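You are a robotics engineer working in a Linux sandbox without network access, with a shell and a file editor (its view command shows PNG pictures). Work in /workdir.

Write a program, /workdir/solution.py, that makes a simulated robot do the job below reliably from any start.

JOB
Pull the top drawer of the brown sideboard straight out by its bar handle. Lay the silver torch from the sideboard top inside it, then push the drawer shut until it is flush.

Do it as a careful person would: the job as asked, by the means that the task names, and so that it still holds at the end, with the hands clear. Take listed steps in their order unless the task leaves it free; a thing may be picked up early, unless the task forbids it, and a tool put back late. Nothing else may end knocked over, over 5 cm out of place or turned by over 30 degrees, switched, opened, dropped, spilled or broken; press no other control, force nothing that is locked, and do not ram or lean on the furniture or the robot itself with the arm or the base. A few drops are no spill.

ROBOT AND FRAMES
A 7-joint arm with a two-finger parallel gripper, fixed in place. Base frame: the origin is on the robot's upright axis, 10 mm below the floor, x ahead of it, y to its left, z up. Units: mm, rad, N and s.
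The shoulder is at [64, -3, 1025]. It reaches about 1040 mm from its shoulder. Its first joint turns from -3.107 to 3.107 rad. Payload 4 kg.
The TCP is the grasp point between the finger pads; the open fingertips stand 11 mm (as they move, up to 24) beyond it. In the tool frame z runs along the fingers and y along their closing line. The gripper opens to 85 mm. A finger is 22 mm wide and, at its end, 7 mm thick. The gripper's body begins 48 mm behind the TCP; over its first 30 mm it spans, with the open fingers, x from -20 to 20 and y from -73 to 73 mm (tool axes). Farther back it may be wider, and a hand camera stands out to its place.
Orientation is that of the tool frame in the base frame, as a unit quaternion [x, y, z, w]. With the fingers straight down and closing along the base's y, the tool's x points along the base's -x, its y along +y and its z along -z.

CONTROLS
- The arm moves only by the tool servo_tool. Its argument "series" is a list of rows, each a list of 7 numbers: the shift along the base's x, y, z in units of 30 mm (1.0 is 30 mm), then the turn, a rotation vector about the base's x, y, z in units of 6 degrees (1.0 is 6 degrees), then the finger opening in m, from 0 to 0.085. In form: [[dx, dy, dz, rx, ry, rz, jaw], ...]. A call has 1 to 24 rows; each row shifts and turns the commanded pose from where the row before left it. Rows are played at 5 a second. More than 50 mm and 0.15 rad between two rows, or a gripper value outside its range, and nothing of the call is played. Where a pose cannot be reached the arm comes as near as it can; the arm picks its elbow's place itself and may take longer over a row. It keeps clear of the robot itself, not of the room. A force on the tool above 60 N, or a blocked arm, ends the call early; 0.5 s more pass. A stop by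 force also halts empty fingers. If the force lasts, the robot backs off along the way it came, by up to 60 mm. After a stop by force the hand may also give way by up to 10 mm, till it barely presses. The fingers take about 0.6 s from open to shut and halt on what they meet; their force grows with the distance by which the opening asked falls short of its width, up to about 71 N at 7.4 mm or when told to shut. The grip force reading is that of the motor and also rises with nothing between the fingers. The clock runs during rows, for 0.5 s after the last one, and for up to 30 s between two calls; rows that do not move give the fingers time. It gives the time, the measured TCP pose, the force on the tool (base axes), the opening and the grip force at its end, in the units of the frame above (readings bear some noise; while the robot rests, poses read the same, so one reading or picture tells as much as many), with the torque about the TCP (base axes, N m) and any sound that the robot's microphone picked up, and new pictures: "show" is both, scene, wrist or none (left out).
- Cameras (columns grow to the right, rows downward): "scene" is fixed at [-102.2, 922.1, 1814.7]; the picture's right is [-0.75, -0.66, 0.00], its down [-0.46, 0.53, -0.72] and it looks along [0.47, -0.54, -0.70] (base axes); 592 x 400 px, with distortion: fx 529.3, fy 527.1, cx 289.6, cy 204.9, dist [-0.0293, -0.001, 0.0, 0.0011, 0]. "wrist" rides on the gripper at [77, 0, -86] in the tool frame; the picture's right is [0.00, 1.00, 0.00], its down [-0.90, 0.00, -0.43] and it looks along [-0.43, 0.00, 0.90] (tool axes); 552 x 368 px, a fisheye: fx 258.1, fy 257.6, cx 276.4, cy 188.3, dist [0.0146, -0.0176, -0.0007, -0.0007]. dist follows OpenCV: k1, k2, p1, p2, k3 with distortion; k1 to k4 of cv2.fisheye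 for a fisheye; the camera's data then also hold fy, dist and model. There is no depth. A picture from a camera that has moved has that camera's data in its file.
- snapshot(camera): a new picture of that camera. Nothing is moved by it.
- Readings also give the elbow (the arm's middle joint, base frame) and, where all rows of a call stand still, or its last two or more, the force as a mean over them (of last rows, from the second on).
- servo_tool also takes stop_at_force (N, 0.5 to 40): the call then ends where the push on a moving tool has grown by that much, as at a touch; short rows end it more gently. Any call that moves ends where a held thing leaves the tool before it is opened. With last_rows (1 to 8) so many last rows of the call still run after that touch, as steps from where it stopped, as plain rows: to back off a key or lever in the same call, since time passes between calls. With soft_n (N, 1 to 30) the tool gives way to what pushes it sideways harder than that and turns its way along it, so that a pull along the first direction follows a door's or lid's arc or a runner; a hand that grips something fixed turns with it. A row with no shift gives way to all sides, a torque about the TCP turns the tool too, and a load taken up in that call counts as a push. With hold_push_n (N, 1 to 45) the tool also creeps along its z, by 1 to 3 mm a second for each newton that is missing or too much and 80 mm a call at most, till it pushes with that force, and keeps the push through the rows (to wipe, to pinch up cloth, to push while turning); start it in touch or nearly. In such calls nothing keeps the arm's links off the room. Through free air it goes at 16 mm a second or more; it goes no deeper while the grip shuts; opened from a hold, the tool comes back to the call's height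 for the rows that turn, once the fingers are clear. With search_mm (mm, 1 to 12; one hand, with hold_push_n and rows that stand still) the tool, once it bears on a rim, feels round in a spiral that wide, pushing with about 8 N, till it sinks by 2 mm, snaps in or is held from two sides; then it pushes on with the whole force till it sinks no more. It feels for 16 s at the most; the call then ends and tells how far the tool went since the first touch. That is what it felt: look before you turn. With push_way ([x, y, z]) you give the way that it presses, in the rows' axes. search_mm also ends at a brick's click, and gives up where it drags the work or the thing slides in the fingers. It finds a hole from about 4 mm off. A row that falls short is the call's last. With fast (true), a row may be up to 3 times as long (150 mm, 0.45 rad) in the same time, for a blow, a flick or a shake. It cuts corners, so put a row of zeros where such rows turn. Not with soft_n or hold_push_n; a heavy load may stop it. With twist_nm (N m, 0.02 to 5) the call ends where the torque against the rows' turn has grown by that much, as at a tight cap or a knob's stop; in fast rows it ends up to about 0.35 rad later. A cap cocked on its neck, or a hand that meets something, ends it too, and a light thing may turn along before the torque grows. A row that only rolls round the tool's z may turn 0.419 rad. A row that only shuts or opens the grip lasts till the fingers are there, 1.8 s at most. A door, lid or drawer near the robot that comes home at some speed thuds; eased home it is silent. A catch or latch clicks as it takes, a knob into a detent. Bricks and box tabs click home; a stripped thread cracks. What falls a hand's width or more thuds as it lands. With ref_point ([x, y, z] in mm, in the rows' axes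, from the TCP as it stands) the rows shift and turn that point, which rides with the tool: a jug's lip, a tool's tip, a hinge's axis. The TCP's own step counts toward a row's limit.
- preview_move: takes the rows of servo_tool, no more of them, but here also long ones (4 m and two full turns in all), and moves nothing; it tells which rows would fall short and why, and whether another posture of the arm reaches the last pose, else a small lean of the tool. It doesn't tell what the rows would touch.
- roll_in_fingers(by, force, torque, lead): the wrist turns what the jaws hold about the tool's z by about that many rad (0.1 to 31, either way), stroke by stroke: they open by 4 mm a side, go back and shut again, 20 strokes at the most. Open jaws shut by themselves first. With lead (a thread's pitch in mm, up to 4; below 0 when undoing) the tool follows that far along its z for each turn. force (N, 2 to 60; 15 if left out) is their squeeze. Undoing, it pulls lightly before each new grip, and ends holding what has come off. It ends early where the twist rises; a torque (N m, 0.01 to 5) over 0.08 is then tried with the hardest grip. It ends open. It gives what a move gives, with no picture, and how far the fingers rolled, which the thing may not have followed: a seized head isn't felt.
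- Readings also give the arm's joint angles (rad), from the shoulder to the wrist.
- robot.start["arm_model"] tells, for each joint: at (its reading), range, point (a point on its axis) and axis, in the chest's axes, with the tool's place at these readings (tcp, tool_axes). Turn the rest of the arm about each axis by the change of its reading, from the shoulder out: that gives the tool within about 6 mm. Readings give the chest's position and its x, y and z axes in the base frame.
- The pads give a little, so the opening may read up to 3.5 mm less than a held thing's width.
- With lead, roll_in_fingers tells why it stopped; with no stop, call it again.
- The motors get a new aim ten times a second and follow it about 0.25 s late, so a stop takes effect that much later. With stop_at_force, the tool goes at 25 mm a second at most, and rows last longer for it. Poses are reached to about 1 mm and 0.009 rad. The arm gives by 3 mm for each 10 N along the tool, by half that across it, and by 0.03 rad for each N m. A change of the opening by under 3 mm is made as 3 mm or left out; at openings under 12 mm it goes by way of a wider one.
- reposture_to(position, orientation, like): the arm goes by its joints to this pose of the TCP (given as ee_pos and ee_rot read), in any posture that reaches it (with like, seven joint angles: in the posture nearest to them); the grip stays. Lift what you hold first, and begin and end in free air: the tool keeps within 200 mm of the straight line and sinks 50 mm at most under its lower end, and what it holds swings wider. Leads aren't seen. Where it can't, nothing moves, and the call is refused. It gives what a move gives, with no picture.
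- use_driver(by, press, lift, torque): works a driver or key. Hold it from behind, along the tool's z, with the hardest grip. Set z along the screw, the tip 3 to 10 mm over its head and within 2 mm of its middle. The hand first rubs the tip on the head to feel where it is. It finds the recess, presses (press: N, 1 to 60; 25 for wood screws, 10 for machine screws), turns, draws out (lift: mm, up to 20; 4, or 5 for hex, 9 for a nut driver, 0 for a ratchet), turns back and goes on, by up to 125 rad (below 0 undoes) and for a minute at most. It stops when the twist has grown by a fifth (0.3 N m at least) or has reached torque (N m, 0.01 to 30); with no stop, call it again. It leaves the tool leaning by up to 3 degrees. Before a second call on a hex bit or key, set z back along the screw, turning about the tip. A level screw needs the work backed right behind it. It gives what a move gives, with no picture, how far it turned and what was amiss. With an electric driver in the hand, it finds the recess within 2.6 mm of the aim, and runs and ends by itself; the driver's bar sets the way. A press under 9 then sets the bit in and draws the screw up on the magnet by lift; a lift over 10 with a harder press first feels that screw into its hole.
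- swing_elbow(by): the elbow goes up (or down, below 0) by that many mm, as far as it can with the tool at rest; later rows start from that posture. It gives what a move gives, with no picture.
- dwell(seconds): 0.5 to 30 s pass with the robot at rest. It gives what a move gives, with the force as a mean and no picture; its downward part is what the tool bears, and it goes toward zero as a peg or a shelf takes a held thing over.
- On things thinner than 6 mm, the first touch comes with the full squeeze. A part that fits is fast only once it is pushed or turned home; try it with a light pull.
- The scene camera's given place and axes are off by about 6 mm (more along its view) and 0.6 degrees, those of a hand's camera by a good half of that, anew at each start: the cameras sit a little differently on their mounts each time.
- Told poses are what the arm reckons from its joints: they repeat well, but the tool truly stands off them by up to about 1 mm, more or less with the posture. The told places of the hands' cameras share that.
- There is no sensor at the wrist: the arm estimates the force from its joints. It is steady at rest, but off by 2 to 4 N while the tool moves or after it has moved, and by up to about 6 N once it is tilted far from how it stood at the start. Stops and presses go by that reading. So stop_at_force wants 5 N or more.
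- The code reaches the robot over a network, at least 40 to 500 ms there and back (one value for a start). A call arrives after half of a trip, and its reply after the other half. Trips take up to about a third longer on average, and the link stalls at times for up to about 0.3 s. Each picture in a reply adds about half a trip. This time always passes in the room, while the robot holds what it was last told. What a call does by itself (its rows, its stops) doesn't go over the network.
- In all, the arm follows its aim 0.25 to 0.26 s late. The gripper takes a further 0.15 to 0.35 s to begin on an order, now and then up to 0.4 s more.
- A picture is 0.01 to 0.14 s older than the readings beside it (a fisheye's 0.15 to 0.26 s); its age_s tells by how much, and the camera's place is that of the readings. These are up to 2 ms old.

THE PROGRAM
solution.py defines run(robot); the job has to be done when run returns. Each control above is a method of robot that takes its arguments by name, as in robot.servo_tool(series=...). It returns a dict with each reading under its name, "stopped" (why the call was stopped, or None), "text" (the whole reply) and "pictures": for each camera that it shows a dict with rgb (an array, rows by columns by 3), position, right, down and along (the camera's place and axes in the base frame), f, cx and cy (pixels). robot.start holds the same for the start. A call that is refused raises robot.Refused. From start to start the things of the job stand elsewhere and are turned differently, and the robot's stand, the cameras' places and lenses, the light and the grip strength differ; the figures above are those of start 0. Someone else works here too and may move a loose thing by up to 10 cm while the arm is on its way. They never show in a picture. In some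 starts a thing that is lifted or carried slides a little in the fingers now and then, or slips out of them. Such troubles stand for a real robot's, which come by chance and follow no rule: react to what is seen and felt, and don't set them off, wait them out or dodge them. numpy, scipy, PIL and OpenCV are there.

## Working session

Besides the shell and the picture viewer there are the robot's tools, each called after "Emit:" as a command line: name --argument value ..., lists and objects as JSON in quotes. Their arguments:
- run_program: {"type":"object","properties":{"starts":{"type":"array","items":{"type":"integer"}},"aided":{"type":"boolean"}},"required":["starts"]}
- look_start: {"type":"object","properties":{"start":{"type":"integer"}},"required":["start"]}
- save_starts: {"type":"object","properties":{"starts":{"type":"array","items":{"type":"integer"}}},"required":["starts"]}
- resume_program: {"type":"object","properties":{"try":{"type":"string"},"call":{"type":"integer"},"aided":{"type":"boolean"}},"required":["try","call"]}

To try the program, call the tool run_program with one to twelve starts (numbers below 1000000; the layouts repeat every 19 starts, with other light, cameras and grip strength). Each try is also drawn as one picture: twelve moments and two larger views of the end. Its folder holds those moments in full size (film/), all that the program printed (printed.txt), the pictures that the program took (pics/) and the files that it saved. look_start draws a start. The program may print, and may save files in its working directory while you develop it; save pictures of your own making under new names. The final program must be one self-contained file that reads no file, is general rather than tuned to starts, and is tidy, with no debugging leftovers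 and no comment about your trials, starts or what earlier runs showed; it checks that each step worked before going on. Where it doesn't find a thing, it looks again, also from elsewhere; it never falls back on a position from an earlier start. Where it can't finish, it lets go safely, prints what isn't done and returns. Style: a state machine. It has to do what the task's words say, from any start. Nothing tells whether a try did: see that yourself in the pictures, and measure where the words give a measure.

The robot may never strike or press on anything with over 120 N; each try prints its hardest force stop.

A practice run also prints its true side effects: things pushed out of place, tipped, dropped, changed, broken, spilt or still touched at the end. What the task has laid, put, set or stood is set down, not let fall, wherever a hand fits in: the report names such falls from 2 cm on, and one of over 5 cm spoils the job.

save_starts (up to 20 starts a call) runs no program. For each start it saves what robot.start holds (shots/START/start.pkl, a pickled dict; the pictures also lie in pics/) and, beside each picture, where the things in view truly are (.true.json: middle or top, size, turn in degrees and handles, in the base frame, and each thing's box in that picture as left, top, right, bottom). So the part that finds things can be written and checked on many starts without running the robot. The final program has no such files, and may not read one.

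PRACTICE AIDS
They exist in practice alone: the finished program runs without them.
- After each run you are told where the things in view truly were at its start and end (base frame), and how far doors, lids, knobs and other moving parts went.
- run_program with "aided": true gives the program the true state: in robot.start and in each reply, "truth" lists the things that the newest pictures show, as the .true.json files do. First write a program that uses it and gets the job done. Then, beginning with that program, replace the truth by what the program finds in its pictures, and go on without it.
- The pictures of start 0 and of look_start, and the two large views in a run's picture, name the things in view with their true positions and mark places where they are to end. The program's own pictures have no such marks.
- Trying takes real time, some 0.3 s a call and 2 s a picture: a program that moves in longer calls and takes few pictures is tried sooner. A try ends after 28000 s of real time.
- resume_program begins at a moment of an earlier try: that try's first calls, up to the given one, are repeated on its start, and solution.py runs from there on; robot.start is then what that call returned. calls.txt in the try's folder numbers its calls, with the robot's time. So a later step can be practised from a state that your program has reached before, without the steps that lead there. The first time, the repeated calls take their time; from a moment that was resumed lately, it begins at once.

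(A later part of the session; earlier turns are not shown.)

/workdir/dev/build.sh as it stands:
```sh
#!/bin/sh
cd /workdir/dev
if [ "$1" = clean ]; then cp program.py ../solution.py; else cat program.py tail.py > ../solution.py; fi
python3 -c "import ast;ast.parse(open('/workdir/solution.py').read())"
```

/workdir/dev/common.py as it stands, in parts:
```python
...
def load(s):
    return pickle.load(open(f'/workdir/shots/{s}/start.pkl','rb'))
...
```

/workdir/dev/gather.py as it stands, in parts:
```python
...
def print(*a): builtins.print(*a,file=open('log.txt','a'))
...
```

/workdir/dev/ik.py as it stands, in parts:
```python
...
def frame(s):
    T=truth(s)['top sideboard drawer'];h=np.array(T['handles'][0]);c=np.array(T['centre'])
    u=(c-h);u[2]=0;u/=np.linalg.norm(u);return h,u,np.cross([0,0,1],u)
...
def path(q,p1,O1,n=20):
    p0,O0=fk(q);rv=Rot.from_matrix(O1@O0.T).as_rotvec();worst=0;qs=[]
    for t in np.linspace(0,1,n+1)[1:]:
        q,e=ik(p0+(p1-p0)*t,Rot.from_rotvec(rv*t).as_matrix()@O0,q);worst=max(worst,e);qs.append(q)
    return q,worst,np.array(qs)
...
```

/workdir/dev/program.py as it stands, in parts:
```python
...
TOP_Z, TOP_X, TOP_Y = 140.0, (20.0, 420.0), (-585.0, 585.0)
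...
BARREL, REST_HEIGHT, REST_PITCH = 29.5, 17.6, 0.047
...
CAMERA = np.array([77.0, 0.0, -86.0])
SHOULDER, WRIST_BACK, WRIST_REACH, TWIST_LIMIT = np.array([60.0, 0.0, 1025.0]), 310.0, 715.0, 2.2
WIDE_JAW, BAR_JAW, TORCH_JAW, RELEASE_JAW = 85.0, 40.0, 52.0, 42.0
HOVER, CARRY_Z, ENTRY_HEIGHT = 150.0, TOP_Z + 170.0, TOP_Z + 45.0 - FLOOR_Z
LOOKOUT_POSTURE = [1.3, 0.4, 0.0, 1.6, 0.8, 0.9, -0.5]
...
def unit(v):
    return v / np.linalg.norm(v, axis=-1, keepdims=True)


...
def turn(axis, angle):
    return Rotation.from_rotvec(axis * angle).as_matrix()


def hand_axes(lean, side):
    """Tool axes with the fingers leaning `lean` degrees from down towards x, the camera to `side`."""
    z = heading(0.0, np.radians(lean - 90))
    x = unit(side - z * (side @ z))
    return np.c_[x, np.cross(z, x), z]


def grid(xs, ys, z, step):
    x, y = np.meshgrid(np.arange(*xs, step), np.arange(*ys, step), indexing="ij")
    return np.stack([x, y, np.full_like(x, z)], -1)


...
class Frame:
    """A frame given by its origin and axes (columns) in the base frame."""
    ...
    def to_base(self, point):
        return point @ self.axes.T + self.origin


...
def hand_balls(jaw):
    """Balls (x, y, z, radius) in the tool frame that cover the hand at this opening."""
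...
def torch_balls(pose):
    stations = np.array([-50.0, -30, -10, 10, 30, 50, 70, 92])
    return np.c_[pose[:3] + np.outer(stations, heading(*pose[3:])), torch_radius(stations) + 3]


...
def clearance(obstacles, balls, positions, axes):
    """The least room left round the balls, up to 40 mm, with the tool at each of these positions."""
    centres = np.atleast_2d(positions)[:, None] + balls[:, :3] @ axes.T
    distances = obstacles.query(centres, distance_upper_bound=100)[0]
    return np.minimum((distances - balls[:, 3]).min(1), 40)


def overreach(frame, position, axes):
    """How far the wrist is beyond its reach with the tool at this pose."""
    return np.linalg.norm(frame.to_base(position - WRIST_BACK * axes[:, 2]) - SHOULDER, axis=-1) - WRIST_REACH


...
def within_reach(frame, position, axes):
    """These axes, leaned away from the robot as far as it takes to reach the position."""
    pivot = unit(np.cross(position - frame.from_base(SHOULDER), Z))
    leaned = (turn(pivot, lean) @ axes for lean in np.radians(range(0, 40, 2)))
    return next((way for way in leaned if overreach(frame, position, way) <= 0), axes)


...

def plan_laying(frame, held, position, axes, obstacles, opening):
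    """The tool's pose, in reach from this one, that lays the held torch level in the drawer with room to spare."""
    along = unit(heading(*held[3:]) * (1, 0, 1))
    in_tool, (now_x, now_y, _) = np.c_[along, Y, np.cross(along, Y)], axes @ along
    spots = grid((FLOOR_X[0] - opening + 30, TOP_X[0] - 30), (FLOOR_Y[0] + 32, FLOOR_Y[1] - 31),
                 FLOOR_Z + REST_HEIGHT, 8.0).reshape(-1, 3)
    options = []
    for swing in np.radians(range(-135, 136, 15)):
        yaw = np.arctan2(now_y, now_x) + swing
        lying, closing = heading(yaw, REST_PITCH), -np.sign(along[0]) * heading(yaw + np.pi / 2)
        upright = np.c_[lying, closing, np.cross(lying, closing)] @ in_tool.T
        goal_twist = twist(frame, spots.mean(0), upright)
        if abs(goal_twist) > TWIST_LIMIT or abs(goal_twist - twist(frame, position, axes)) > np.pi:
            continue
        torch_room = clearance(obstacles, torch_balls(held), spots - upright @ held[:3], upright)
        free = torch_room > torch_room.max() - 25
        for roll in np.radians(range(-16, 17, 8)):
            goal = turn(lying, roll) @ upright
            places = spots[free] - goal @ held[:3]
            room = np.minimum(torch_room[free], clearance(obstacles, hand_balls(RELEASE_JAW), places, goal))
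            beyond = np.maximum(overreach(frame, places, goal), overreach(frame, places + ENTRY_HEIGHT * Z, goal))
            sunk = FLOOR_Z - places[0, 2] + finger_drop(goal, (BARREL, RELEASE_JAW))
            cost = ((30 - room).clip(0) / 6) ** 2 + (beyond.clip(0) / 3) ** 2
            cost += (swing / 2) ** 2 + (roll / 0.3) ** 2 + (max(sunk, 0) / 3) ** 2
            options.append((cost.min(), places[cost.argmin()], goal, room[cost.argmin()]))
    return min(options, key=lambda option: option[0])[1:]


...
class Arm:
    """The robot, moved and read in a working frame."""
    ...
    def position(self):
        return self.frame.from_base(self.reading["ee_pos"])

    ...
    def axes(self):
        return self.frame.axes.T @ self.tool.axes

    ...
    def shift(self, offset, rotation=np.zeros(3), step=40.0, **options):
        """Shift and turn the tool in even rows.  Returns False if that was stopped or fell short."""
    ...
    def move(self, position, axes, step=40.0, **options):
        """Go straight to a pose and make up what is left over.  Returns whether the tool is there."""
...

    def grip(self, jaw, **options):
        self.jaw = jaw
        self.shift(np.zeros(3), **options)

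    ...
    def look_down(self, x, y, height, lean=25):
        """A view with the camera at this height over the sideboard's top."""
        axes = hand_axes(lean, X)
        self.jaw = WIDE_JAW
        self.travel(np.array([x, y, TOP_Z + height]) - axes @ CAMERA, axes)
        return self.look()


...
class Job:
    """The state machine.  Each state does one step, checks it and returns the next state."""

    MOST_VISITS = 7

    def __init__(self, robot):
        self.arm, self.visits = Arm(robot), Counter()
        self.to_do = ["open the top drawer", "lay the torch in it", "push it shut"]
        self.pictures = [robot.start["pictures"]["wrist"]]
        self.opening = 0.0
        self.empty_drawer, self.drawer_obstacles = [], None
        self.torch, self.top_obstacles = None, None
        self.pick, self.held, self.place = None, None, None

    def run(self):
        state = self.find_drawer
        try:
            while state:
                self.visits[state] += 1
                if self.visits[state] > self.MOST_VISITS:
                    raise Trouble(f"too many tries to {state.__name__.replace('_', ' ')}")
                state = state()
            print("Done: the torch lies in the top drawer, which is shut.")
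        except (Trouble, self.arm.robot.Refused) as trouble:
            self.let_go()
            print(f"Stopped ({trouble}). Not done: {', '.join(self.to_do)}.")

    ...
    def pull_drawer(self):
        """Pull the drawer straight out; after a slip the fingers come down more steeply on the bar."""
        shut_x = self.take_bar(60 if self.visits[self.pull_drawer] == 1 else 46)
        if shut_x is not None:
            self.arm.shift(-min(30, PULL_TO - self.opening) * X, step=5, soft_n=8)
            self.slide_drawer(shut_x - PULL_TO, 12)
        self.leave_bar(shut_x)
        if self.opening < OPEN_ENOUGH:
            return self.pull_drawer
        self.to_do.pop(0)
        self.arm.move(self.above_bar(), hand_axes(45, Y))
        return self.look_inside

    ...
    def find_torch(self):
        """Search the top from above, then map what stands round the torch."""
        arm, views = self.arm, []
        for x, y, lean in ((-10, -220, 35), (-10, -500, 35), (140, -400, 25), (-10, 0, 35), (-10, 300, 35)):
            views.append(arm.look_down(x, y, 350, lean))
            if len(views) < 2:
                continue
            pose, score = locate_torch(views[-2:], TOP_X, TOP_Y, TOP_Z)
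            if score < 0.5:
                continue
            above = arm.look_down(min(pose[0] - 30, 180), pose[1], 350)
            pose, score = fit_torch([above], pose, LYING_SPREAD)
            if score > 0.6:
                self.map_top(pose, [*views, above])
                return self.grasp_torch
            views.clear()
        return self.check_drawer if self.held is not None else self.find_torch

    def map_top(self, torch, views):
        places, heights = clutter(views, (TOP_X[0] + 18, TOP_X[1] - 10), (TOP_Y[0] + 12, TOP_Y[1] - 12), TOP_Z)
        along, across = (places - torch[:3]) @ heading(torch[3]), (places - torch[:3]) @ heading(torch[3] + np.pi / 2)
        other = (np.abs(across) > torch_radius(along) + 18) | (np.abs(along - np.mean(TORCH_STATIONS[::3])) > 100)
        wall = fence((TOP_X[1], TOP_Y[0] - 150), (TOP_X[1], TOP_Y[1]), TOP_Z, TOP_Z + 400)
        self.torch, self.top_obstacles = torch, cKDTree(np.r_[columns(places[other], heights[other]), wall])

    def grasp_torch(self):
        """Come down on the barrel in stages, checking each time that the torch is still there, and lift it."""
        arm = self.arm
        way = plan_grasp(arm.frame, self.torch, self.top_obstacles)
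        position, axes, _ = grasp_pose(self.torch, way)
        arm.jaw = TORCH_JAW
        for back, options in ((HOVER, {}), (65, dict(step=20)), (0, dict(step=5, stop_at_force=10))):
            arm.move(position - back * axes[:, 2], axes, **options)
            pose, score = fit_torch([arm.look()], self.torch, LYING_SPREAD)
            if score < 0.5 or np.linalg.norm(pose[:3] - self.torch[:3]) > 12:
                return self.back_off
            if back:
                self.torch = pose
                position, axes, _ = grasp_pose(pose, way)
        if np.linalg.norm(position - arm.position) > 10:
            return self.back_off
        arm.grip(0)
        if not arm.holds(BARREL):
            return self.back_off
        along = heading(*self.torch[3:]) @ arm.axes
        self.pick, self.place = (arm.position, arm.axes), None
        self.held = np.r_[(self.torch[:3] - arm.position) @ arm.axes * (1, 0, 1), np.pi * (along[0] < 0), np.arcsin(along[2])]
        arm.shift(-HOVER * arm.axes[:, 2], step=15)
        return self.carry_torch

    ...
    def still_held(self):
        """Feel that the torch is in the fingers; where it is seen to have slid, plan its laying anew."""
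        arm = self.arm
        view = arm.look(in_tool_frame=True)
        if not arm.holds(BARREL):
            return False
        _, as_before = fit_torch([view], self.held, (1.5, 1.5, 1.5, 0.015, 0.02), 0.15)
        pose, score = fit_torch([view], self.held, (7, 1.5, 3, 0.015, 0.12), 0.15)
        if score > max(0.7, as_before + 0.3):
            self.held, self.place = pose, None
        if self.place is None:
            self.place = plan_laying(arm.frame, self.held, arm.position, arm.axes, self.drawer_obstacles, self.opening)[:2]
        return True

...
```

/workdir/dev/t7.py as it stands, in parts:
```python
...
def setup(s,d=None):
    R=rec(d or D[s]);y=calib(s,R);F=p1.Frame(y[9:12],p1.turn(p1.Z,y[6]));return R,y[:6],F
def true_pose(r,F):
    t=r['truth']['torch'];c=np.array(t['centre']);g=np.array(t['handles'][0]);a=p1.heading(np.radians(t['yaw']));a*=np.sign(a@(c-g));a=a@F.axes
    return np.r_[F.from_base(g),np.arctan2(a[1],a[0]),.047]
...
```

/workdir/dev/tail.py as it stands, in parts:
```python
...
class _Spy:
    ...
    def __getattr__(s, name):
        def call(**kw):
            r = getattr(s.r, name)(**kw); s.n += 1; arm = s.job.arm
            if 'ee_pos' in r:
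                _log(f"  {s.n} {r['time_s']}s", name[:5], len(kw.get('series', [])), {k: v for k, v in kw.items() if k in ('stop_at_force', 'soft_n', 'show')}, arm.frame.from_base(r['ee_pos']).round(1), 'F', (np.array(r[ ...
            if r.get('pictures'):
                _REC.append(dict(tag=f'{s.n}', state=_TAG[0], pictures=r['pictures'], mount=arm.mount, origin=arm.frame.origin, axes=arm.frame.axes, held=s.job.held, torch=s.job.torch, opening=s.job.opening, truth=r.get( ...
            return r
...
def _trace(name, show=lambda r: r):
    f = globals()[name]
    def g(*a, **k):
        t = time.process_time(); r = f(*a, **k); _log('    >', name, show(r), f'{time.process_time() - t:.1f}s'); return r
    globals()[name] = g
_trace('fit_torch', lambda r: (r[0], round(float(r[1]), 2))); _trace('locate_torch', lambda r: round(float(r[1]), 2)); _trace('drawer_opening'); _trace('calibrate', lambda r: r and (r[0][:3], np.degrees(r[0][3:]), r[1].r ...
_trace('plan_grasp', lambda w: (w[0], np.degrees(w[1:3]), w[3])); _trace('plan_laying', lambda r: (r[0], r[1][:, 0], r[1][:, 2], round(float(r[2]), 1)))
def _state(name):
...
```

View /workdir/runs/009_start26/film.png

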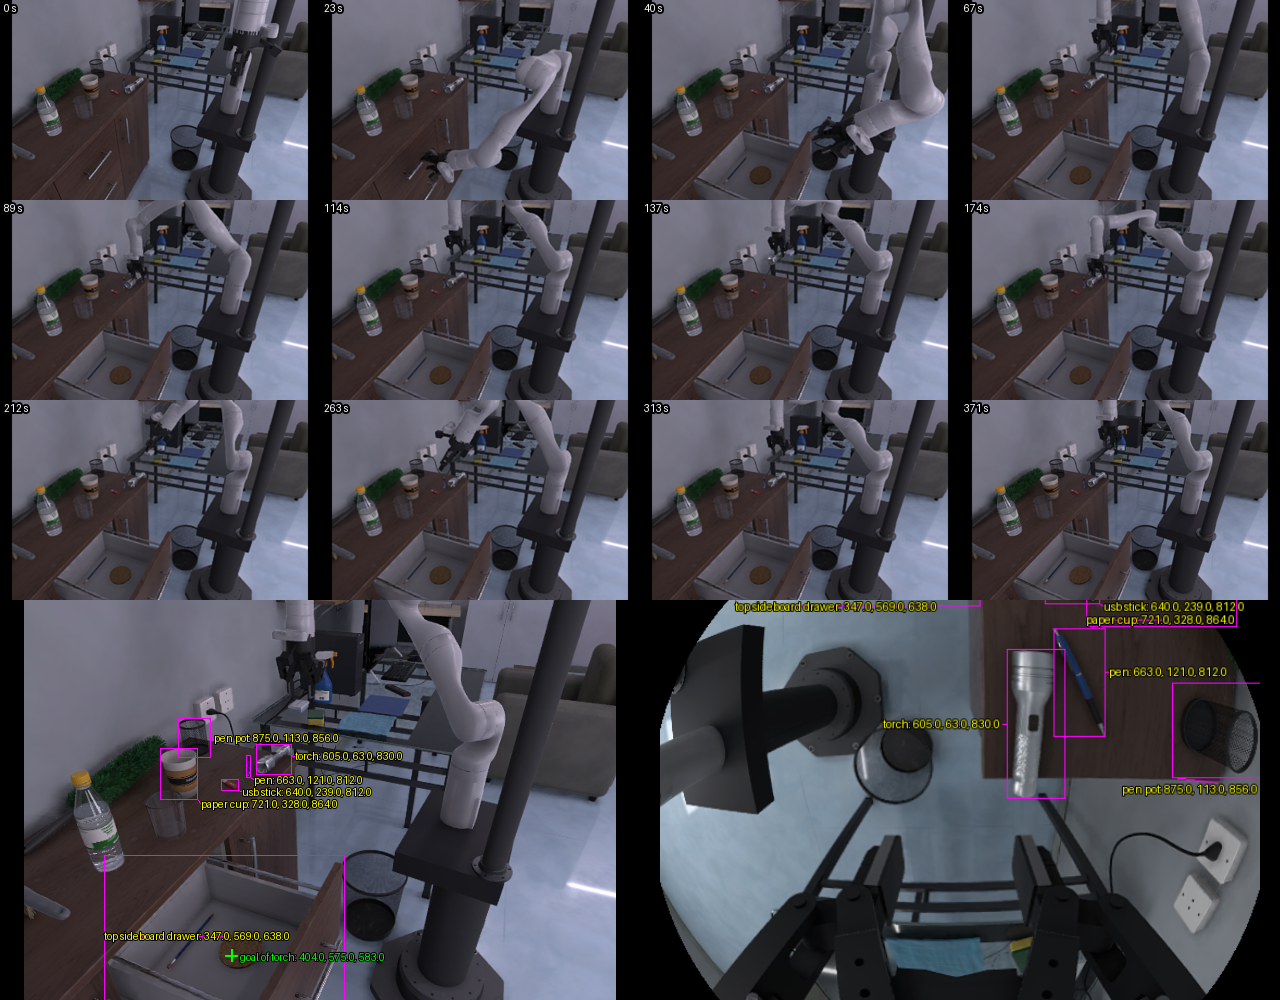

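```bash
cd /workdir && cp solution.py dev/solution_prev.py && cat dev/program.py > solution.py && cat >> solution.py <<'EOF'

def run(robot):
    np.set_printoptions(precision=2, suppress=True, linewidth=200)
    arm = Arm(robot)
    arm.frame = Frame([468.98, 583.01, 668.03], turn(Z, np.radians(6.2613)))
    arm.jaw = 0
    print(robot.start['text'])
    print(robot.start['arm_model'] if 'arm_model' in robot.start else None)
    goal = np.array([60, -170, CARRY_Z]); axes = np.c_[unit(np.array([0.97,0.26,0])), unit(np.array([0.26,-0.97,0])), -Z]
    off = arm.frame.axes @ (goal - arm.position); rot = arm.frame.axes @ Rotation.from_matrix(axes @ arm.axes.T).as_rotvec()
    row = [*(off/30/16), *(np.degrees(rot)/6/16), 0]
    print(robot.preview_move(series=[row]*16)['text'])
    arm.move(goal, axes, 25)
    print(arm.reading['text'])
EOF
```

```text
(no output)
```

Emit:
resume_program --try "009_start26" --call 72

```text
start 26: the program ran to its end; ended at 132 s after 2 calls; force stops 0; side effects: torch is still touched; picture: runs/010_start26/film.png
truly, at the start (base frame, mm): top sideboard drawer middle [641.0, 601.0, 638.0], slid to 0.0 (shut 0.0, open 308.0); torch middle [574.0, 132.0, 830.0], turned 94.0 degrees
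truly, at the end (base frame, mm): top sideboard drawer middle [347.0, 569.0, 638.0], slid to 295.6 (shut 0.0, open 308.0); torch middle [586.0, 274.0, 972.0], turned 54.0 degrees; top sideboard drawer inside top [404.0, 575.0, 583.0], turned -84.0 degrees; usb stick middle [640.0, 239.0, 812.0], turned -14.0 degrees; paper cup middle [721.0, 328.0, 864.0], turned -84.0 degrees; pen middle [663.0, 121.0, 812.0], turned -54.0 degrees; tumbler middle [625.0, 479.0, 853.0], turned -84.0 degrees; pen pot middle [875.0, 113.0, 856.0], turned -84.0 degrees; lid middle [660.0, 623.0, 1017.0], turned -84.0 degrees; water bottle middle [660.0, 623.0, 914.0], turned -84.0 degrees; duster middle [877.0, 466.0, 853.0], turned -82.0 degrees
truly, parts that move: top sideboard drawer slides from 0 (shut) to 308 (open) mm: 0 at the start, 0 to 295.6 on the way, 295.6 at the end; middle sideboard drawer slides from 0 (shut) to 308 (open) mm: 0 at the start, 0 to 0 on the way, 0 at the end; right sideboard door turns from 0 (shut) to 108 (open) degrees: 0 at the start, 0 to 0 on the way, 0 at the end
time_s: 128.7
ee_pos: [598.9, 38.7, 978.1]
ee_rot: [0.671, 0.741, -0.002, 0.001]
ft_force: [0.7, -0.4, -2.8]
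mean force: [0.5, -0.27, -2.69]
torque: [-0.04, -0.02, 0.02]
finger_gap: 29.6
grip_force: 76.4
joint angles: [2.608, -0.958, 1.747, 1.269, 0.941, 1.611, 0.981]
elbow: [360.0, -162.2, 1272.1]
joints allow a turn about the tool's z of: [4.538, -2.269]
chest position: [0.1, 0.0, 1024.8]
chest axes: [[1.0, 0.0, -0.0001], [0.0, 1.0, 0.0], [0.0001, 0.0, 1.0]]
{'at': [1.65422, 0.15411, -0.02409, 1.49889, 0.00332, 1.48772, 1.46346], 'range': [[-3.05433, 3.05433], [-2.19911, 2.19911], [-3.05433, 3.05433], [0.03491, 2.53073], [-3.05433, 3.05433], [-2.04204, 2.04204], [-3.05433, 3.05433]], 'point': [[60.0, 0.0, -128.4], [65.4, 0.4, 0.0], [69.0, 33.2, 207.9], [60.0, 64.7, 415.8], [31.3, 270.5, 398.7], [19.8, 375.5, 390.0], [19.6, 375.6, 222.6]], 'axis': [[0.0, 0.0, 1.0], [-0.9965, -0.0834, 0.0], [0.0128, -0.153, -0.9881], [-0.9942, -0.1071, 0.0037], [0.107, -0.9909, 0.0821], [-0.9942, -0.1073, 0.0005], [0.0006, -0.0008, 1.0]], 'slides': [False, False, False, False, False, False, False], 'tcp': [19.5, 375.7, 80.5], 'tool_axes': [[-1.0, -0.0002, 0.0006], [-0.0001, 1.0, 0.0008], [-0.0006, 0.0008, -1.0]]}
would fall short: row 10, 11, 12, 13, 14, 15, 16 (row 10: joint 1 at its end (1 is at the shoulder); short by 22.0 mm and 0.07 rad; another posture of the arm reaches the last pose)
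time_s: 132.0
ee_pos: [570.0, 256.0, 978.1]
ee_rot: [0.895, 0.446, 0.001, 0.0]
ft_force: [-0.3, -0.6, -2.5]
torque: [0.11, -0.07, 0.05]
finger_gap: 29.6
grip_force: 75.5
joint angles: [3.058, -1.094, 1.578, 1.138, 1.131, 1.756, -0.169]
elbow: [431.1, -18.7, 1223.2]
out of reach, approached as far as the arm can: row 10 (row 10: joint 1 at its end (1 is at the shoulder); short by 22.0 mm and 0.07 rad)
joints allow a turn about the tool's z of: [2.793, -3.142]
chest position: [0.1, 0.0, 1024.8]
chest axes: [[1.0, 0.0, 0.0], [0.0, 1.0, 0.0], [0.0, 0.0, 1.0]]
```

```bash
cd /workdir && sed -i "s/'j7', r\['joint angles'\]\[6\],/'j', np.array(r['joint angles']).round(1),/" dev/tail.py && dev/build.sh && grep -c "'j'" solution.py; cat dev/t7.py | head -60; cat dev/t11.py
```

```text
1
import p1,time,sys,pickle,os
from t6 import calib,D,rec,get,frame,np,cv2,UP,mont
def setup(s,d=None):
    R=rec(d or D[s]);y=calib(s,R);F=p1.Frame(y[9:12],p1.turn(p1.Z,y[6]));return R,y[:6],F
def true_pose(r,F):
    t=r['truth']['torch'];c=np.array(t['centre']);g=np.array(t['handles'][0]);a=p1.heading(np.radians(t['yaw']));a*=np.sign(a@(c-g));a=a@F.axes
    return np.r_[F.from_base(g),np.arctan2(a[1],a[0]),.047]
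def perr(p,q):
    a=p1.heading(q[3]);d=p[:3]-q[:3];return np.array([d@a,d@np.cross(UP,a),d[2],np.degrees((p[3]-q[3]+np.pi)%(2*np.pi)-np.pi),np.degrees(p[4]-q[4])])
if __name__=='__main__':
  ims=[]
  for s in range(19):
    R,m,F=setup(s);V={t:p1.View(get(R,t)['pictures']['wrist'],m,F) for t in('top1','top2','top3','top4','drawer1','drawer2')}
    t0=time.time();p,sc=p1.find_torch([V['top1'],V['top2']],p1.TOP_X,(-600,300),p1.TOP_Z);t1=time.time()-t0
    q=true_pose(get(R,'top4'),F)
    p2,sc2=p1.fit_torch([V['top4']],p,(5,5,2,.06,.01))
    e,se=p1.find_torch([V['drawer1'],V['drawer2']],(-215,60),(-140,140),p1.FLOOR_Z,.1)
    e,s3=p1.find_torch([V['top1'],V['drawer2']],p1.TOP_X,(-200,300),p1.TOP_Z)
    t0=time.time();P,H=p1.clutter([V['top1'],V['top2'],V['drawer2']],(30,410),(-575,200),p1.TOP_Z);t2=time.time()-t0
    print(s,perr(p,q),round(sc,2),perr(p2,q),round(sc2,2),'empty drawer',round(se,2),'else',round(s3,2),round(t1,1),round(t2,1))
    im=np.zeros((450,800,3),np.uint8);G=p1.grid((0,450),(-600,200),140.,1.);im=np.clip(V['top2'].sample(V['top2'].rgb,G)[0],0,255).astype(np.uint8)
    for a,h in zip(P,H): cv2.circle(im,(int(a[1]+600),int(a[0])),2,[int(c) for c in cv2.applyColorMap(np.uint8([[h]]),cv2.COLORMAP_JET)[0,0,::-1]],-1)
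    ims.append(im[::-1,::-1])
  mont(ims,'/workdir/pics/m.png',4,gain=1.2,scale=.55)
import program as p,time,types
from t7 import *
for s in range(19):
    R,m,F=setup(s);V={t:p.View(get(R,t)['pictures']['wrist'],m,F) for t in('top1','top2','top3','top4','drawer1','drawer2')}
    J=p.Job(types.SimpleNamespace(start=R[0]));J.arm.frame=F;J.opening=288;J.drawer_views=lambda:[V['drawer1'],V['drawer2']];J.look_inside()
    q,sc=p.locate_torch([V['top1'],V['top2']],p.TOP_X,p.TOP_Y,p.TOP_Z);J.map_top(q,[V['top1'],V['top2'],V['top4']]);t0=time.time()
    w=p.plan_grasp(F,q,J.top_obstacles);t1=time.time();pos,ax,hold=p.grasp_pose(q,w)
    al=p.heading(*q[3:])@ax;held=np.r_[(q[:3]-pos)@ax*(1,0,1),np.pi*(al[0]<0),np.arcsin(al[2])]
    P,A,room=p.plan_laying(F,held,pos,ax,J.drawer_obstacles,288)
    print(s,w[0],np.degrees(w[1:3]),w[3],'hold',round(hold,1),'room',p.clearance(J.top_obstacles,p.hand_balls(52),pos,ax),round(p.overreach(F,pos,ax)),round(p.twist(F,pos,ax),1),round(p.overreach(F,pos-150*ax[:,2],ax)),'| lay',P,A[:,0],A[:,2],round(room),round(p.overreach(F,P,A)),round(p.overreach(F,P+270*UP,A)),round(t1-t0,1),round(time.time()-t1,1))
```

Emit:
run_program --starts '[26,13,2]'

```text
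start 26: the program ran to its end; ended at 155 s after 84 calls; force stops 0; side effects: none; picture: runs/011_start26/film.png
truly, at the start (base frame, mm): top sideboard drawer middle [641.0, 601.0, 638.0], slid to 0.0 (shut 0.0, open 308.0); torch middle [574.0, 132.0, 830.0], turned 94.0 degrees
truly, at the end (base frame, mm): top sideboard drawer middle [640.0, 601.0, 638.0], slid to 0.1 (shut 0.0, open 308.0); tumbler middle [625.0, 479.0, 853.0], turned -84.0 degrees; water bottle middle [660.0, 623.0, 914.0], turned -84.0 degrees; lid middle [660.0, 623.0, 1017.0], turned -84.0 degrees
truly, parts that move: top sideboard drawer slides from 0 (shut) to 308 (open) mm: 0 at the start, 0 to 295.5 on the way, 0.1 at the end; middle sideboard drawer slides from 0 (shut) to 308 (open) mm: 0 at the start, 0 to 0 on the way, 0 at the end; right sideboard door turns from 0 (shut) to 108 (open) degrees: 0 at the start, 0 to 0 on the way, 0 at the end; left sideboard door turns from 0 (shut) to 108 (open) degrees: 0 at the start, 0 to 0 on the way, 0 at the end
Done: the torch lies in the top drawer, which is shut.
fi_d me_b pu_d lo_i fi_t gr_t ba_o fi_t gr_t ca_t la_t ch_d pu_d

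start 13: the program ran to its end; ended at 188 s after 92 calls; force stops 0; side effects: none; picture: runs/011_start13/film.png
truly, at the start (base frame, mm): top sideboard drawer middle [740.0, 495.0, 640.0], slid to 0.0 (shut 0.0, open 308.0); torch middle [817.0, 2.0, 832.0], turned -105.0 degrees; usb stick middle [691.0, 170.0, 814.0], turned -17.0 degrees; pen middle [708.0, 51.0, 814.0], turned -57.0 degrees; paper cup middle [776.0, 255.0, 866.0], turned -87.0 degrees; tumbler middle [719.0, 374.0, 855.0], turned -87.0 degrees
truly, at the end (base frame, mm): top sideboard drawer middle [740.0, 495.0, 640.0], slid to 0.0 (shut 0.0, open 308.0); tumbler middle [719.0, 374.0, 855.0], turned -87.0 degrees; water bottle middle [760.0, 517.0, 916.0], turned -87.0 degrees; usb stick middle [691.0, 170.0, 814.0], turned -17.0 degrees; lid middle [760.0, 517.0, 1019.0], turned -87.0 degrees
truly, parts that move: top sideboard drawer slides from 0 (shut) to 308 (open) mm: 0 at the start, 0 to 293.5 on the way, 0 at the end; middle sideboard drawer slides from 0 (shut) to 308 (open) mm: 0 at the start, 0 to 0 on the way, 0 at the end; right sideboard door turns from 0 (shut) to 108 (open) degrees: 0 at the start, 0 to 0 on the way, 0 at the end; left sideboard door turns from 0 (shut) to 108 (open) degrees: 0 at the start, 0 to 0 on the way, 0 at the end
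Done: the torch lies in the top drawer, which is shut.
fi_d me_b pu_d lo_i fi_t gr_t ca_t ba_o fi_t gr_t ca_t la_t ch_d pu_d

start 2: the program ran to its end; ended at 170 s after 90 calls; force stops 0; side effects: none; picture: runs/011_start2/film.png
truly, at the start (base frame, mm): top sideboard drawer middle [784.0, 393.0, 623.0], slid to 0.0 (shut 0.0, open 308.0); torch middle [803.0, 35.0, 815.0], turned -12.0 degrees; usb stick middle [678.0, 81.0, 797.0], turned -27.0 degrees; pen middle [673.0, -40.0, 797.0], turned -67.0 degrees; paper cup middle [777.0, 149.0, 849.0], turned -97.0 degrees; tumbler middle [742.0, 277.0, 838.0], turned -97.0 degrees
truly, at the end (base frame, mm): top sideboard drawer middle [784.0, 393.0, 623.0], slid to 0.1 (shut 0.0, open 308.0); tumbler middle [742.0, 277.0, 838.0], turned -97.0 degrees; water bottle middle [808.0, 410.0, 899.0], turned -97.0 degrees; usb stick middle [678.0, 81.0, 797.0], turned -27.0 degrees; lid middle [808.0, 410.0, 1002.0], turned -97.0 degrees
truly, parts that move: top sideboard drawer slides from 0 (shut) to 308 (open) mm: 0 at the start, 0 to 293.3 on the way, 0.1 at the end; middle sideboard drawer slides from 0 (shut) to 308 (open) mm: 0 at the start, 0 to 0 on the way, 0 at the end; right sideboard door turns from 0 (shut) to 108 (open) degrees: 0 at the start, 0 to 0 on the way, 0 at the end; left sideboard door turns from 0 (shut) to 108 (open) degrees: 0 at the start, 0 to 0 on the way, 0 at the end
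Done: the torch lies in the top drawer, which is shut.
fi_d me_b pu_d lo_i fi_t gr_t ca_t ba_o fi_t gr_t ca_t la_t ch_d pu_d
```

```bash
cd /workdir && for s in 26 2; do echo == $s; grep -v '^    >' runs/011_start$s/log.txt | sed -E "s/ F \[[^]]*\] gap [0-9.]+ [0-9.]+//; s/\{[^}]*\}//" | awk '!/show/' | cut -c1-130 | awk '{k=$0; sub(/^ *[0-9]+ [0-9.]+s [a-z]+ [0-9]+ /,"",k); if ($4!="1") print}' ; done
```

```text
== 26
STATE find_drawer
  2 7.1s repos 0  [280.3 479.5 999.7] j [ 1.4  0.5 -0.1  1.5  0.7  1.2 -0.3]  
STATE measure_bar
  4 11.3s servo 13  [-201.2    0.6  169.5] j [ 1.8  0.9  0.3  1.5  0.8  0.8 -2. ]  
  6 15.7s servo 14  [-220.9   -0.   128.8] j [ 1.8  1.1  0.2  1.5  1.1  1.  -0.9]  
  8 18.1s servo 4  [-130.2  -29.7   20.7] j [ 1.8  1.6  0.4  1.3  1.3  1.1 -1.2]  
  10 20.5s servo 3  [-75.5   0.3  45.3] j [ 1.6  1.3  0.3  1.4  1.3  0.8 -1. ]  
STATE pull_drawer
  12 23.4s servo 2  [-38.9  -0.6  22.5] j [ 1.5  1.4  0.3  1.3  1.3  0.8 -1. ]  
  13 25.7s servo 5  [-0.9 -0.1  1.1] j [ 1.5  1.4  0.3  1.2  1.3  0.7 -0.9]  
  15 29.0s servo 6  [-31.    0.6   1.6] j [ 1.5  1.4  0.3  1.3  1.3  0.8 -1. ]  
  16 34.3s servo 23  [-296.6    0.8    1.6] j [ 1.9  1.4  0.1  1.3  1.1  1.1 -1.1]  
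  18 36.6s servo 2  [-347.1   -0.    31.3] j [ 1.9  1.3 -0.1  1.3  1.2  1.3 -1.1]  
  21 40.3s servo 6  [-356.2   -0.   255.1] j [ 1.7  0.8 -0.3  1.4  1.   1.4 -0.7]  
STATE look_inside
  22 43.8s servo 14  [-161.9   80.5  289.4] j [ 1.3  0.9 -0.1  0.8  0.5  1.3 -1.4]  
  24 46.3s servo 4  [-163.5  -80.9  289.5] j [ 1.2  0.5 -0.2  1.5  0.6  1.  -1.5]  
STATE find_torch
  26 49.2s servo 6  [ -23.2 -220.3  375.8] j [ 0.9  0.3 -0.1  1.7  0.7  0.8 -1.2]  
  28 52.5s servo 7  [ -24.9 -501.4  375.7] j [ 0.4 -0.   0.2  2.1  0.2  0.5 -0.2]  
  30 55.0s servo 2  [  -9.1 -483.1  379.1] j [ 0.4  0.1  0.2  1.8  0.1  0.8 -0.2]  
STATE grasp_torch
  32 60.1s servo 14  [  54.1 -483.   317.1] j [ 0.1  0.6 -0.1  1.3  0.1  1.3  1.4]  
  34 62.8s servo 5  [  55.1 -483.1  232.2] j [ 0.1  0.6 -0.1  1.4  0.1  1.1  1.4]  
STATE back_off
  36 65.1s servo 3  [  55.  -482.4  290.6] j [ 0.1  0.6 -0.1  1.3  0.1  1.2  1.4]  
  37 66.3s servo 3  [  -0.8 -482.8  369.2] j [ 0.1  0.4 -0.1  1.4  0.1  1.4  1.4]  
STATE find_torch
  38 69.8s servo 14  [ -23.3 -219.5  375.4] j [ 1.4  0.3  0.6  1.7  0.3  0.7 -1. ]  
  40 73.8s servo 8  [ -22.9 -500.   375.1] j [ 1.1 -0.   0.8  2.1  0.2  0.5 -0.3]  
  42 77.4s servo 3  [  16.9 -407.3  379.1] j [ 1.1  0.2  0.8  1.7 -0.1  0.8 -0.2]  
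STATE grasp_torch
  44 82.4s servo 13  [  35.2 -403.6  317. ] j [ 0.7  0.4  0.4  1.6 -0.1  0.9  1.3]  
  46 85.1s servo 5  [  58.8 -406.3  235. ] j [ 0.7  0.5  0.4  1.7 -0.2  0.7  1.4]  
  48 89.5s servo 14  [  77.1 -408.7  171.3] j [ 0.6  0.7  0.3  1.7 -0.2  0.5  1.4]  
  51 95.4s servo 10  [  35.3 -405.8  316.6] j [ 0.7  0.4  0.4  1.6 -0.1  0.9  1.3]  
STATE carry_torch
  53 98.3s servo 2  [  70.1 -405.9  309.6] j [ 0.7  0.5  0.4  1.5 -0.1  0.9  1.3]  
  55 102.0s servo 10  [  61.7 -170.1  310.2] j [ 0.9  0.9  0.6  0.7 -0.4  1.6  0. ]  
  57 105.1s servo 7  [-70.1 -67.9 310.6] j [ 1.2  0.8  0.6  0.9 -0.4  1.5 -0.2]  
STATE lay_torch
  59 108.6s servo 9  [-125.2   56.3  217. ] j [ 1.3  1.1  0.5  0.6 -0.5  1.5 -0.4]  
  61 111.9s servo 8  [-124.9   55.4   58.2] j [ 1.3  1.3  0.5  0.8 -0.5  1.2 -0.4]  
  63 114.4s servo 4  [-125.3   56.   -17.2] j [ 1.3  1.4  0.5  0.8 -0.5  1.1 -0.4]  
  64 118.4s servo 21  [-124.9   57.1  -51.5] j [ 1.3  1.4  0.5  0.7 -0.6  1.1 -0.4] stopped in row 17: the force on the tool chang
  66 120.9s servo 3  [-125.4   56.4  -22.1] j [ 1.3  1.4  0.5  0.8 -0.5  1.1 -0.4]  
  67 123.2s servo 8  [-125.6   55.6  217.7] j [ 1.3  1.1  0.5  0.6 -0.5  1.5 -0.4]  
STATE check_drawer
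  68 125.0s servo 6  [-163.4   80.1  289.7] j [ 1.7  1.   0.8  0.9 -0.3  1.3 -1. ]  
  70 127.8s servo 5  [-163.4  -80.8  289.2] j [ 1.9  0.7  0.9  1.6 -0.2  0.9 -0.9]  
  72 132.7s servo 14  [-355.3    0.7  255. ] j [ 2.   0.8  0.2  1.4  0.7  1.2 -0.5]  
  73 134.5s servo 6  [-355.8   -0.2   35.2] j [ 1.9  1.3 -0.1  1.3  1.2  1.3 -1.1]  
STATE push_drawer
  76 138.7s servo 5  [-295.9   -0.2    0.4] j [ 1.8  1.4 -0.1  1.3  1.3  1.2 -1.1]  
  78 145.4s servo 23  [-26.6  -0.2   1.2] j [ 1.4  1.4  0.1  1.3  1.5  0.9 -1. ]  
  79 148.9s servo 22  [-0.5 -0.2  1. ] j [ 1.4  1.4  0.1  1.2  1.5  0.9 -0.9] stopped in row 14: the force on the tool changed by 
  81 151.2s servo 2  [-51.8  -0.1  31.6] j [ 1.4  1.3  0.1  1.3  1.5  0.9 -1. ]  
  84 155.0s servo 5  [-200.1   -0.1  150.1] j [ 1.7  1.  -0.   1.5  1.3  1.1 -0.9]  
== 2
STATE find_drawer
  1 2.0s servo 4  [ 329.3   96.2 1099. ] j [-1.1  0.4 -1.9  1.7  0.3  1.5  2.4]  
  2 10.4s repos 0  [279.7 479.7 999.9] j [ 1.4  0.5 -0.1  1.5  0.7  1.2 -0.3]  
STATE measure_bar
  4 14.9s servo 14  [-199.6    1.3  169.9] j [ 1.6  0.9  0.4  1.8  0.9  0.6 -2.2]  
  6 19.5s servo 14  [-219.7   -0.5  128.7] j [ 1.6  1.1  0.3  1.8  1.3  0.9 -1.1]  
  8 22.1s servo 4  [-129.5  -30.1   19.8] j [ 1.6  1.6  0.4  1.5  1.4  1.  -1.5]  
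  10 24.6s servo 3  [-75.4   0.8  45.5] j [ 1.4  1.3  0.4  1.6  1.5  0.6 -1.2]  
STATE pull_drawer
  12 27.6s servo 2  [-38.7  -0.4  22.5] j [ 1.3  1.4  0.4  1.5  1.5  0.6 -1.2]  
  13 29.9s servo 5  [-1.5 -0.2  0.6] j [ 1.2  1.4  0.4  1.4  1.5  0.6 -1.2]  
  15 33.3s servo 6  [-29.   -0.4   1.7] j [ 1.3  1.4  0.4  1.4  1.5  0.6 -1.2]  
  16 38.6s servo 23  [-294.     0.4    1.7] j [ 1.7  1.4  0.2  1.6  1.2  1.  -1.3]  
  18 41.8s servo 3  [-350.5    1.4   30.9] j [ 1.8  1.3  0.1  1.6  1.1  1.  -1.2]  
  21 45.8s servo 6  [-351.9    0.2  255.7] j [ 1.6  0.7 -0.   1.7  0.9  1.1 -0.7]  
STATE look_inside
  22 49.2s servo 14  [-163.3   80.   289. ] j [ 1.2  0.8  0.1  1.1  0.4  1.1 -1.3]  
  24 51.7s servo 4  [-164.7  -80.5  289.8] j [ 1.1  0.5  0.2  1.7  0.4  0.8 -1.3]  
STATE find_torch
  26 55.4s servo 6  [ -24.2 -219.4  374.9] j [ 0.8  0.3  0.3  1.8  0.5  0.6 -1. ]  
  28 59.4s servo 7  [ -24.2 -499.   375.4] j [-0.3  0.1 -0.1  2.  -0.1  0.4  0.2]  
  30 62.8s servo 6  [ 147.4 -351.4  378.9] j [ 0.1  0.6  0.   1.2  0.1  0.9 -0.3]  
STATE grasp_torch
  32 66.5s servo 4  [ 191.  -372.7  318.8] j [-0.   1.  -0.   0.6 -0.1  1.5 -0.2]  
  34 69.2s servo 5  [ 200.8 -362.4  234.7] j [-0.   1.  -0.   0.7 -0.1  1.3 -0.2]  
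  36 73.7s servo 14  [ 209.5 -352.3  170.2] j [-0.   1.1 -0.   0.7 -0.1  1.2 -0.2]  
  39 78.1s servo 10  [ 202.6 -360.8  229.9] j [-0.   1.  -0.1  0.7 -0.1  1.3 -0.2] stopped in row 5: the held thing left the tool;
STATE carry_torch
STATE back_off
  42 81.9s servo 3  [ 194.8 -369.4  289.6] j [-0.   1.  -0.   0.6 -0.1  1.4 -0.2]  
  43 83.9s servo 6  [   0.5 -369.3  370.5] j [-0.   0.4 -0.1  1.4 -0.1  1.2 -0.2]  
STATE find_torch
  44 85.6s servo 5  [ -23.7 -219.6  375.6] j [ 0.8  0.3  0.2  1.8  0.5  0.7 -1. ]  
  46 89.0s servo 8  [ -23.2 -500.2  375.9] j [-0.2  0.1  0.   2.  -0.1  0.4  0.2]  
  48 92.4s servo 6  [ 141.4 -354.3  378.9] j [ 0.1  0.5  0.1  1.3  0.1  0.9 -0.3]  
STATE grasp_torch
  50 95.8s servo 4  [ 183.2 -374.6  319.3] j [-0.   0.9 -0.   0.6 -0.1  1.4 -0.2]  
  52 98.5s servo 5  [ 194.  -363.8  235. ] j [-0.   1.  -0.   0.8 -0.1  1.2 -0.2]  
  54 103.0s servo 13  [ 198.7 -354.2  170.7] j [-0.   1.1 -0.   0.8 -0.1  1.1 -0.2]  
  57 108.7s servo 10  [ 180.5 -374.1  318.6] j [-0.   0.9 -0.   0.7 -0.1  1.4 -0.2]  
STATE carry_torch
  59 112.2s servo 5  [  69.6 -373.5  309.8] j [-0.   0.6 -0.   1.3 -0.1  1.1 -0.2]  
  61 115.9s servo 9  [  60.4 -170.1  309.6] j [ 0.3  0.8 -0.1  1.   0.1  1.3 -0.1]  
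  63 119.0s servo 7  [-70.2 -68.3 310.6] j [ 0.6  0.7 -0.1  1.2  0.1  1.2 -0.4]  
STATE lay_torch
  65 122.7s servo 9  [-116.1   63.7  216.2] j [ 0.8  0.9 -0.1  1.   0.1  1.1 -0.6]  
  67 126.3s servo 9  [-115.7   63.7   56.4] j [ 0.8  1.1 -0.   1.1  0.1  0.8 -0.6]  
  69 128.8s servo 4  [-115.5   63.7  -17.4] j [ 0.8  1.3 -0.   1.   0.1  0.7 -0.6]  
  70 132.8s servo 21  [-113.7   66.4  -52.4] j [ 0.8  1.3 -0.   1.   0.1  0.7 -0.6] stopped in row 17: the force on the tool chang
  72 135.4s servo 3  [-114.    66.3  -22.2] j [ 0.8  1.3 -0.   1.   0.1  0.7 -0.6]  
  73 137.7s servo 8  [-113.9   66.2  215.8] j [ 0.8  0.9 -0.   1.   0.1  1.2 -0.6]  
STATE check_drawer
  74 139.4s servo 5  [-161.9   79.5  289.9] j [ 1.2  0.8  0.2  1.1  0.3  1.1 -1.3]  
  76 142.3s servo 5  [-164.1  -81.   288.9] j [ 1.2  0.5  0.3  1.7  0.3  0.8 -1.3]  
  78 147.4s servo 14  [-352.8   -0.2  254.4] j [ 1.6  0.7  0.1  1.7  0.9  1.1 -0.7]  
  79 149.3s servo 6  [-352.8   -0.    34.6] j [ 1.8  1.3  0.2  1.6  1.   1.  -1.2]  
STATE push_drawer
  82 153.6s servo 5  [-293.3   -0.1    0.8] j [ 1.7  1.4  0.3  1.6  1.1  0.9 -1.2]  
  84 160.2s servo 23  [-28.2  -0.3   1. ] j [ 1.3  1.4  0.4  1.3  1.3  0.7 -1. ]  
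  85 163.7s servo 23  [ 0.5 -0.4  0.8] j [ 1.2  1.5  0.4  1.3  1.3  0.7 -1. ] stopped in row 14: the force on the tool changed by 
  87 166.1s servo 2  [-51.7   4.2  30.2] j [ 1.3  1.4  0.4  1.4  1.2  0.7 -1. ]  
  90 169.9s servo 5  [-200.4   -1.   150. ] j [ 1.6  1.   0.4  1.7  1.2  0.8 -1. ]  
```

```bash
cd /workdir/dev && cat > t12.py <<'EOF'
import program as p, numpy as np, pickle, os
from t7 import setup, get, true_pose
if not os.path.exists('frames.pkl'):
    out=[]
    for s in range(19):
        R,m,F=setup(s); out.append((F.origin,F.axes,true_pose(get(R,'top4'),F)))
    pickle.dump(out,open('frames.pkl','wb'))
FR=pickle.load(open('frames.pkl','rb'))
np.set_printoptions(precision=0,suppress=True,linewidth=200)
def wr(F,pos,ax):
    w=F.to_base(pos-310*ax[:,2])-p.SHOULDER; return np.hypot(*w[:2]),np.linalg.norm(w)
def ld(x,y,h,l):
    ax=p.hand_axes(l,p.X); return np.array([x,y,140+h])-ax@p.CAMERA,ax
if __name__=='__main__':
  for s,(o,a,t) in enumerate(FR):
    F=p.Frame(o,a)
    P=[(np.array([-200.,0,170]),p.hand_axes(45,p.X)),(np.array([-355.,0,255]),p.hand_axes(45,p.Y)),(np.array([-355.,0,35]),p.hand_axes(60,p.Y)),ld(-130,-80,260,25),ld(30,-220,360,29),ld(120,-470,380,18),ld(200,-400,350,22)]
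    print(s,o,round(np.degrees(np.arctan2(a[1,0],a[0,0]))),'torch',t[:2],round(np.degrees(t[3])),*[np.array(wr(F,*q)) for q in P])
EOF
python3 t12.py
```

```text
0 [619. 447. 670.] -2 torch [ 210. -341.] -5 [481. 482.] [465. 480.] [471. 499.] [458. 507.] [468. 558.] [522. 631.] [593. 671.]
1 [555. 556. 654.] 6 torch [ 264. -409.] -100 [516. 517.] [499. 510.] [504. 535.] [492. 531.] [494. 571.] [532. 630.] [606. 675.]
2 [614. 413. 652.] -7 torch [ 209. -352.] -5 [482. 483.] [481. 491.] [491. 524.] [446. 488.] [438. 523.] [479. 585.] [551. 626.]
3 [576. 494. 670.] 1 torch [ 213. -532.] 101 [497. 499.] [489. 503.] [497. 523.] [467. 514.] [462. 553.] [502. 614.] [575. 655.]
4 [630. 439. 662.] -4 torch [ 169. -412.] -77 [494. 495.] [482. 495.] [489. 518.] [467. 511.] [468. 554.] [513. 619.] [585. 661.]
5 [600. 464. 653.] 3 torch [ 224. -496.] 80 [461. 461.] [439. 451.] [443. 479.] [446. 488.] [468. 549.] [539. 635.] [606. 675.]
6 [544. 481. 656.] 2 torch [ 213. -428.] -4 [469. 469.] [466. 478.] [476. 509.] [434. 479.] [431. 519.] [481. 589.] [551. 628.]
7 [469. 584. 666.] 6 torch [  56. -484.] 88 [538. 539.] [546. 558.] [557. 582.] [488. 532.] [452. 543.] [452. 572.] [532. 616.]
8 [601. 414. 653.] -3 torch [ 208. -444.] -6 [456. 457.] [450. 462.] [459. 494.] [427. 471.] [433. 519.] [493. 597.] [561. 635.]
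9 [647. 414. 662.] -6 torch [ 253. -389.] -5 [489. 489.] [475. 488.] [481. 511.] [464. 508.] [468. 554.] [517. 622.] [588. 663.]
10 [645. 385. 666.] -7 torch [ 225. -562.] 92 [466. 467.] [453. 468.] [460. 490.] [443. 491.] [453. 543.] [513. 622.] [582. 660.]
11 [534. 526. 659.] 5 torch [ 175. -421.] -83 [492. 493.] [486. 497.] [494. 524.] [460. 504.] [455. 541.] [496. 603.] [569. 645.]
12 [623. 463. 653.] -2 torch [  51. -310.] -80 [498. 499.] [483. 493.] [488. 521.] [475. 514.] [479. 558.] [524. 623.] [597. 667.]
13 [568. 484. 670.] 4 torch [ 226. -474.] -109 [467. 468.] [453. 469.] [460. 489.] [444. 494.] [455. 547.] [515. 625.] [585. 663.]
14 [519. 547. 658.] 6 torch [ 228. -502.] -86 [503. 503.] [497. 508.] [505. 535.] [469. 511.] [460. 545.] [494. 601.] [568. 644.]
15 [627. 449. 662.] -6 torch [ 177. -389.] -6 [519. 519.] [514. 526.] [522. 550.] [483. 525.] [468. 554.] [493. 602.] [569. 646.]
16 [514. 542. 653.] 5 torch [ 253. -390.] -5 [506. 506.] [504. 515.] [514. 545.] [467. 508.] [452. 535.] [480. 586.] [555. 629.]
17 [650. 444. 668.] -6 torch [ 166. -387.] -5 [516. 517.] [502. 516.] [508. 535.] [489. 533.] [486. 572.] [521. 628.] [596. 672.]
18 [535. 469. 662.] 0 torch [ 164. -389.] -5 [473. 474.] [481. 493.] [493. 523.] [429. 477.] [412. 508.] [451. 569.] [523. 606.]
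```

```bash
cd /workdir/dev && cp program.py program_v1.py && python3 - <<'EOF'
s=open('program.py').read()
def rep(a,b):
    global s
    assert s.count(a)==1,(s.count(a),a)
    s=s.replace(a,b)
rep('''SHOULDER, WRIST_BACK, WRIST_REACH, TWIST_LIMIT = np.array([60.0, 0.0, 1025.0]), 310.0, 715.0, 2.2
''','''SHOULDER, WRIST_BACK, TWIST_LIMIT = np.array([60.0, 0.0, 1025.0]), 310.0, 2.2
WRIST_NEAR, WRIST_FAR = 410.0, 715.0
''')
rep('''    """How far the wrist is beyond its reach with the tool at this pose."""
    return np.linalg.norm(frame.to_base(position - WRIST_BACK * axes[:, 2]) - SHOULDER, axis=-1) - WRIST_REACH
''','''    """How far the wrist is beyond its reach, or so near that the upper arm could swing over backwards."""
    wrist = frame.to_base(position - WRIST_BACK * axes[:, 2]) - SHOULDER
    return np.maximum(np.linalg.norm(wrist, axis=-1) - WRIST_FAR, WRIST_NEAR - np.linalg.norm(wrist[..., :2], axis=-1))
''')
rep('''    """These axes, leaned away from the robot as far as it takes to reach the position."""''','''    """These axes, leaned from or towards the robot as far as it takes to reach the position."""''')
rep('''for lean in np.radians(range(0, 40, 2)))''','''for lean in np.radians(sorted(range(-30, 40, 2), key=abs)))''')
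rep('''def plan_laying(''','''def plan_lift(frame, held, position, axes, obstacles):
    """Where to lift the held torch to: up, past what stands near, and in from the top's edges."""
    balls = np.r_[hand_balls(BARREL), torch_balls(held)]

    def cost(way):
        path = position + np.outer(np.linspace(0.2, 1, 5), way)
        room, beyond = clearance(obstacles, balls, path, axes).min(), overreach(frame, path[-1], axes)
        exposed = (np.array([TOP_X[0], TOP_Y[0]]) + EDGE_MARGIN - path[-1, :2]).clip(0)
        return np.sum(np.square([*way[:2] / 40, *exposed / 25, max(25 - room, 0) / 4, max(beyond, 0) / 5]))

    return position + min(grid((-80, 61), (-60, 61), HOVER, 20.0).reshape(-1, 3), key=cost)


def plan_laying(''')
rep('''HOVER, CARRY_Z, ENTRY_HEIGHT = ''','''HOVER, EDGE_MARGIN, CARRY_Z, ENTRY_HEIGHT = ''')
rep('''150.0, TOP_Z + 170.0''','''150.0, 80.0, TOP_Z + 170.0''')
rep('''            options.append((cost.min(), places[cost.argmin()], goal, room[cost.argmin()]))''','''            options.append((cost.min(), places[cost.argmin()], goal))''')
rep('''self.drawer_obstacles, self.opening)[:2]''','''self.drawer_obstacles, self.opening)''')
rep('''        for x, y, lean in ((-10, -220, 35), (-10, -500, 35), (140, -400, 25), (-10, 0, 35), (-10, 300, 35)):
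            views.append(arm.look_down(x, y, 350, lean))
''','''        for x, y, lean in ((30, -220, 29), (120, -470, 18), (220, -380, 25), (30, 0, 29), (30, 250, 29)):
            views.append(arm.look_down(x, y, 370, lean))
''')
rep('''            above = arm.look_down(min(pose[0] - 30, 180), pose[1], 350)
''','''            above = arm.look_down(np.clip(pose[0] - 30, 50, 180), pose[1], 350, 22)
''')
rep('''                self.map_top(pose, [*views, above])
''','''                self.map_top(pose, [*views, above])
                arm.raise_elbow()
''')
rep('''    def grip(self, jaw, **options):''','''    def raise_elbow(self):
        """Undo the sideways drift of the elbow, which would bring joints to their ends."""
        if abs(self.reading["joint angles"][2]) > 0.4:
            self.reading = self.robot.swing_elbow(by=200)

    def grip(self, jaw, **options):''')
rep('''        arm.shift(-HOVER * arm.axes[:, 2], step=15)
        return self.carry_torch''','''        arm.shift(plan_lift(arm.frame, self.held, *self.pick, self.top_obstacles) - arm.position, step=15)
        return self.carry_torch''')
rep('''        self.to_do = ["open the top drawer", "lay the torch in it", "push it shut"]
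''','''        self.steps_done = 0
''')
rep('''    MOST_VISITS = 7
''','''    STEPS = ("open the top drawer", "lay the torch in it", "push it shut")
    MOST_VISITS = 7
''')
rep('''{', '.join(self.to_do)}''','''{', '.join(self.STEPS[self.steps_done:])}''')
for k in (1,2,3): s=s.replace('self.to_do.pop(0)',f'self.steps_done = {k}',1)
open('program.py','w').write(s)
t=open('tail.py').read()
t=t.replace("r[1][:, 2], round(float(r[2]), 1)))","r[1][:, 2])); _trace('plan_lift')")
open('tail.py','w').write(t)
EOF
./build.sh; sed -i 's/abs(self.reading\["joint angles"\]\[2\]) > 0.4/True/' ../solution.py
```

```text
(no output)
```

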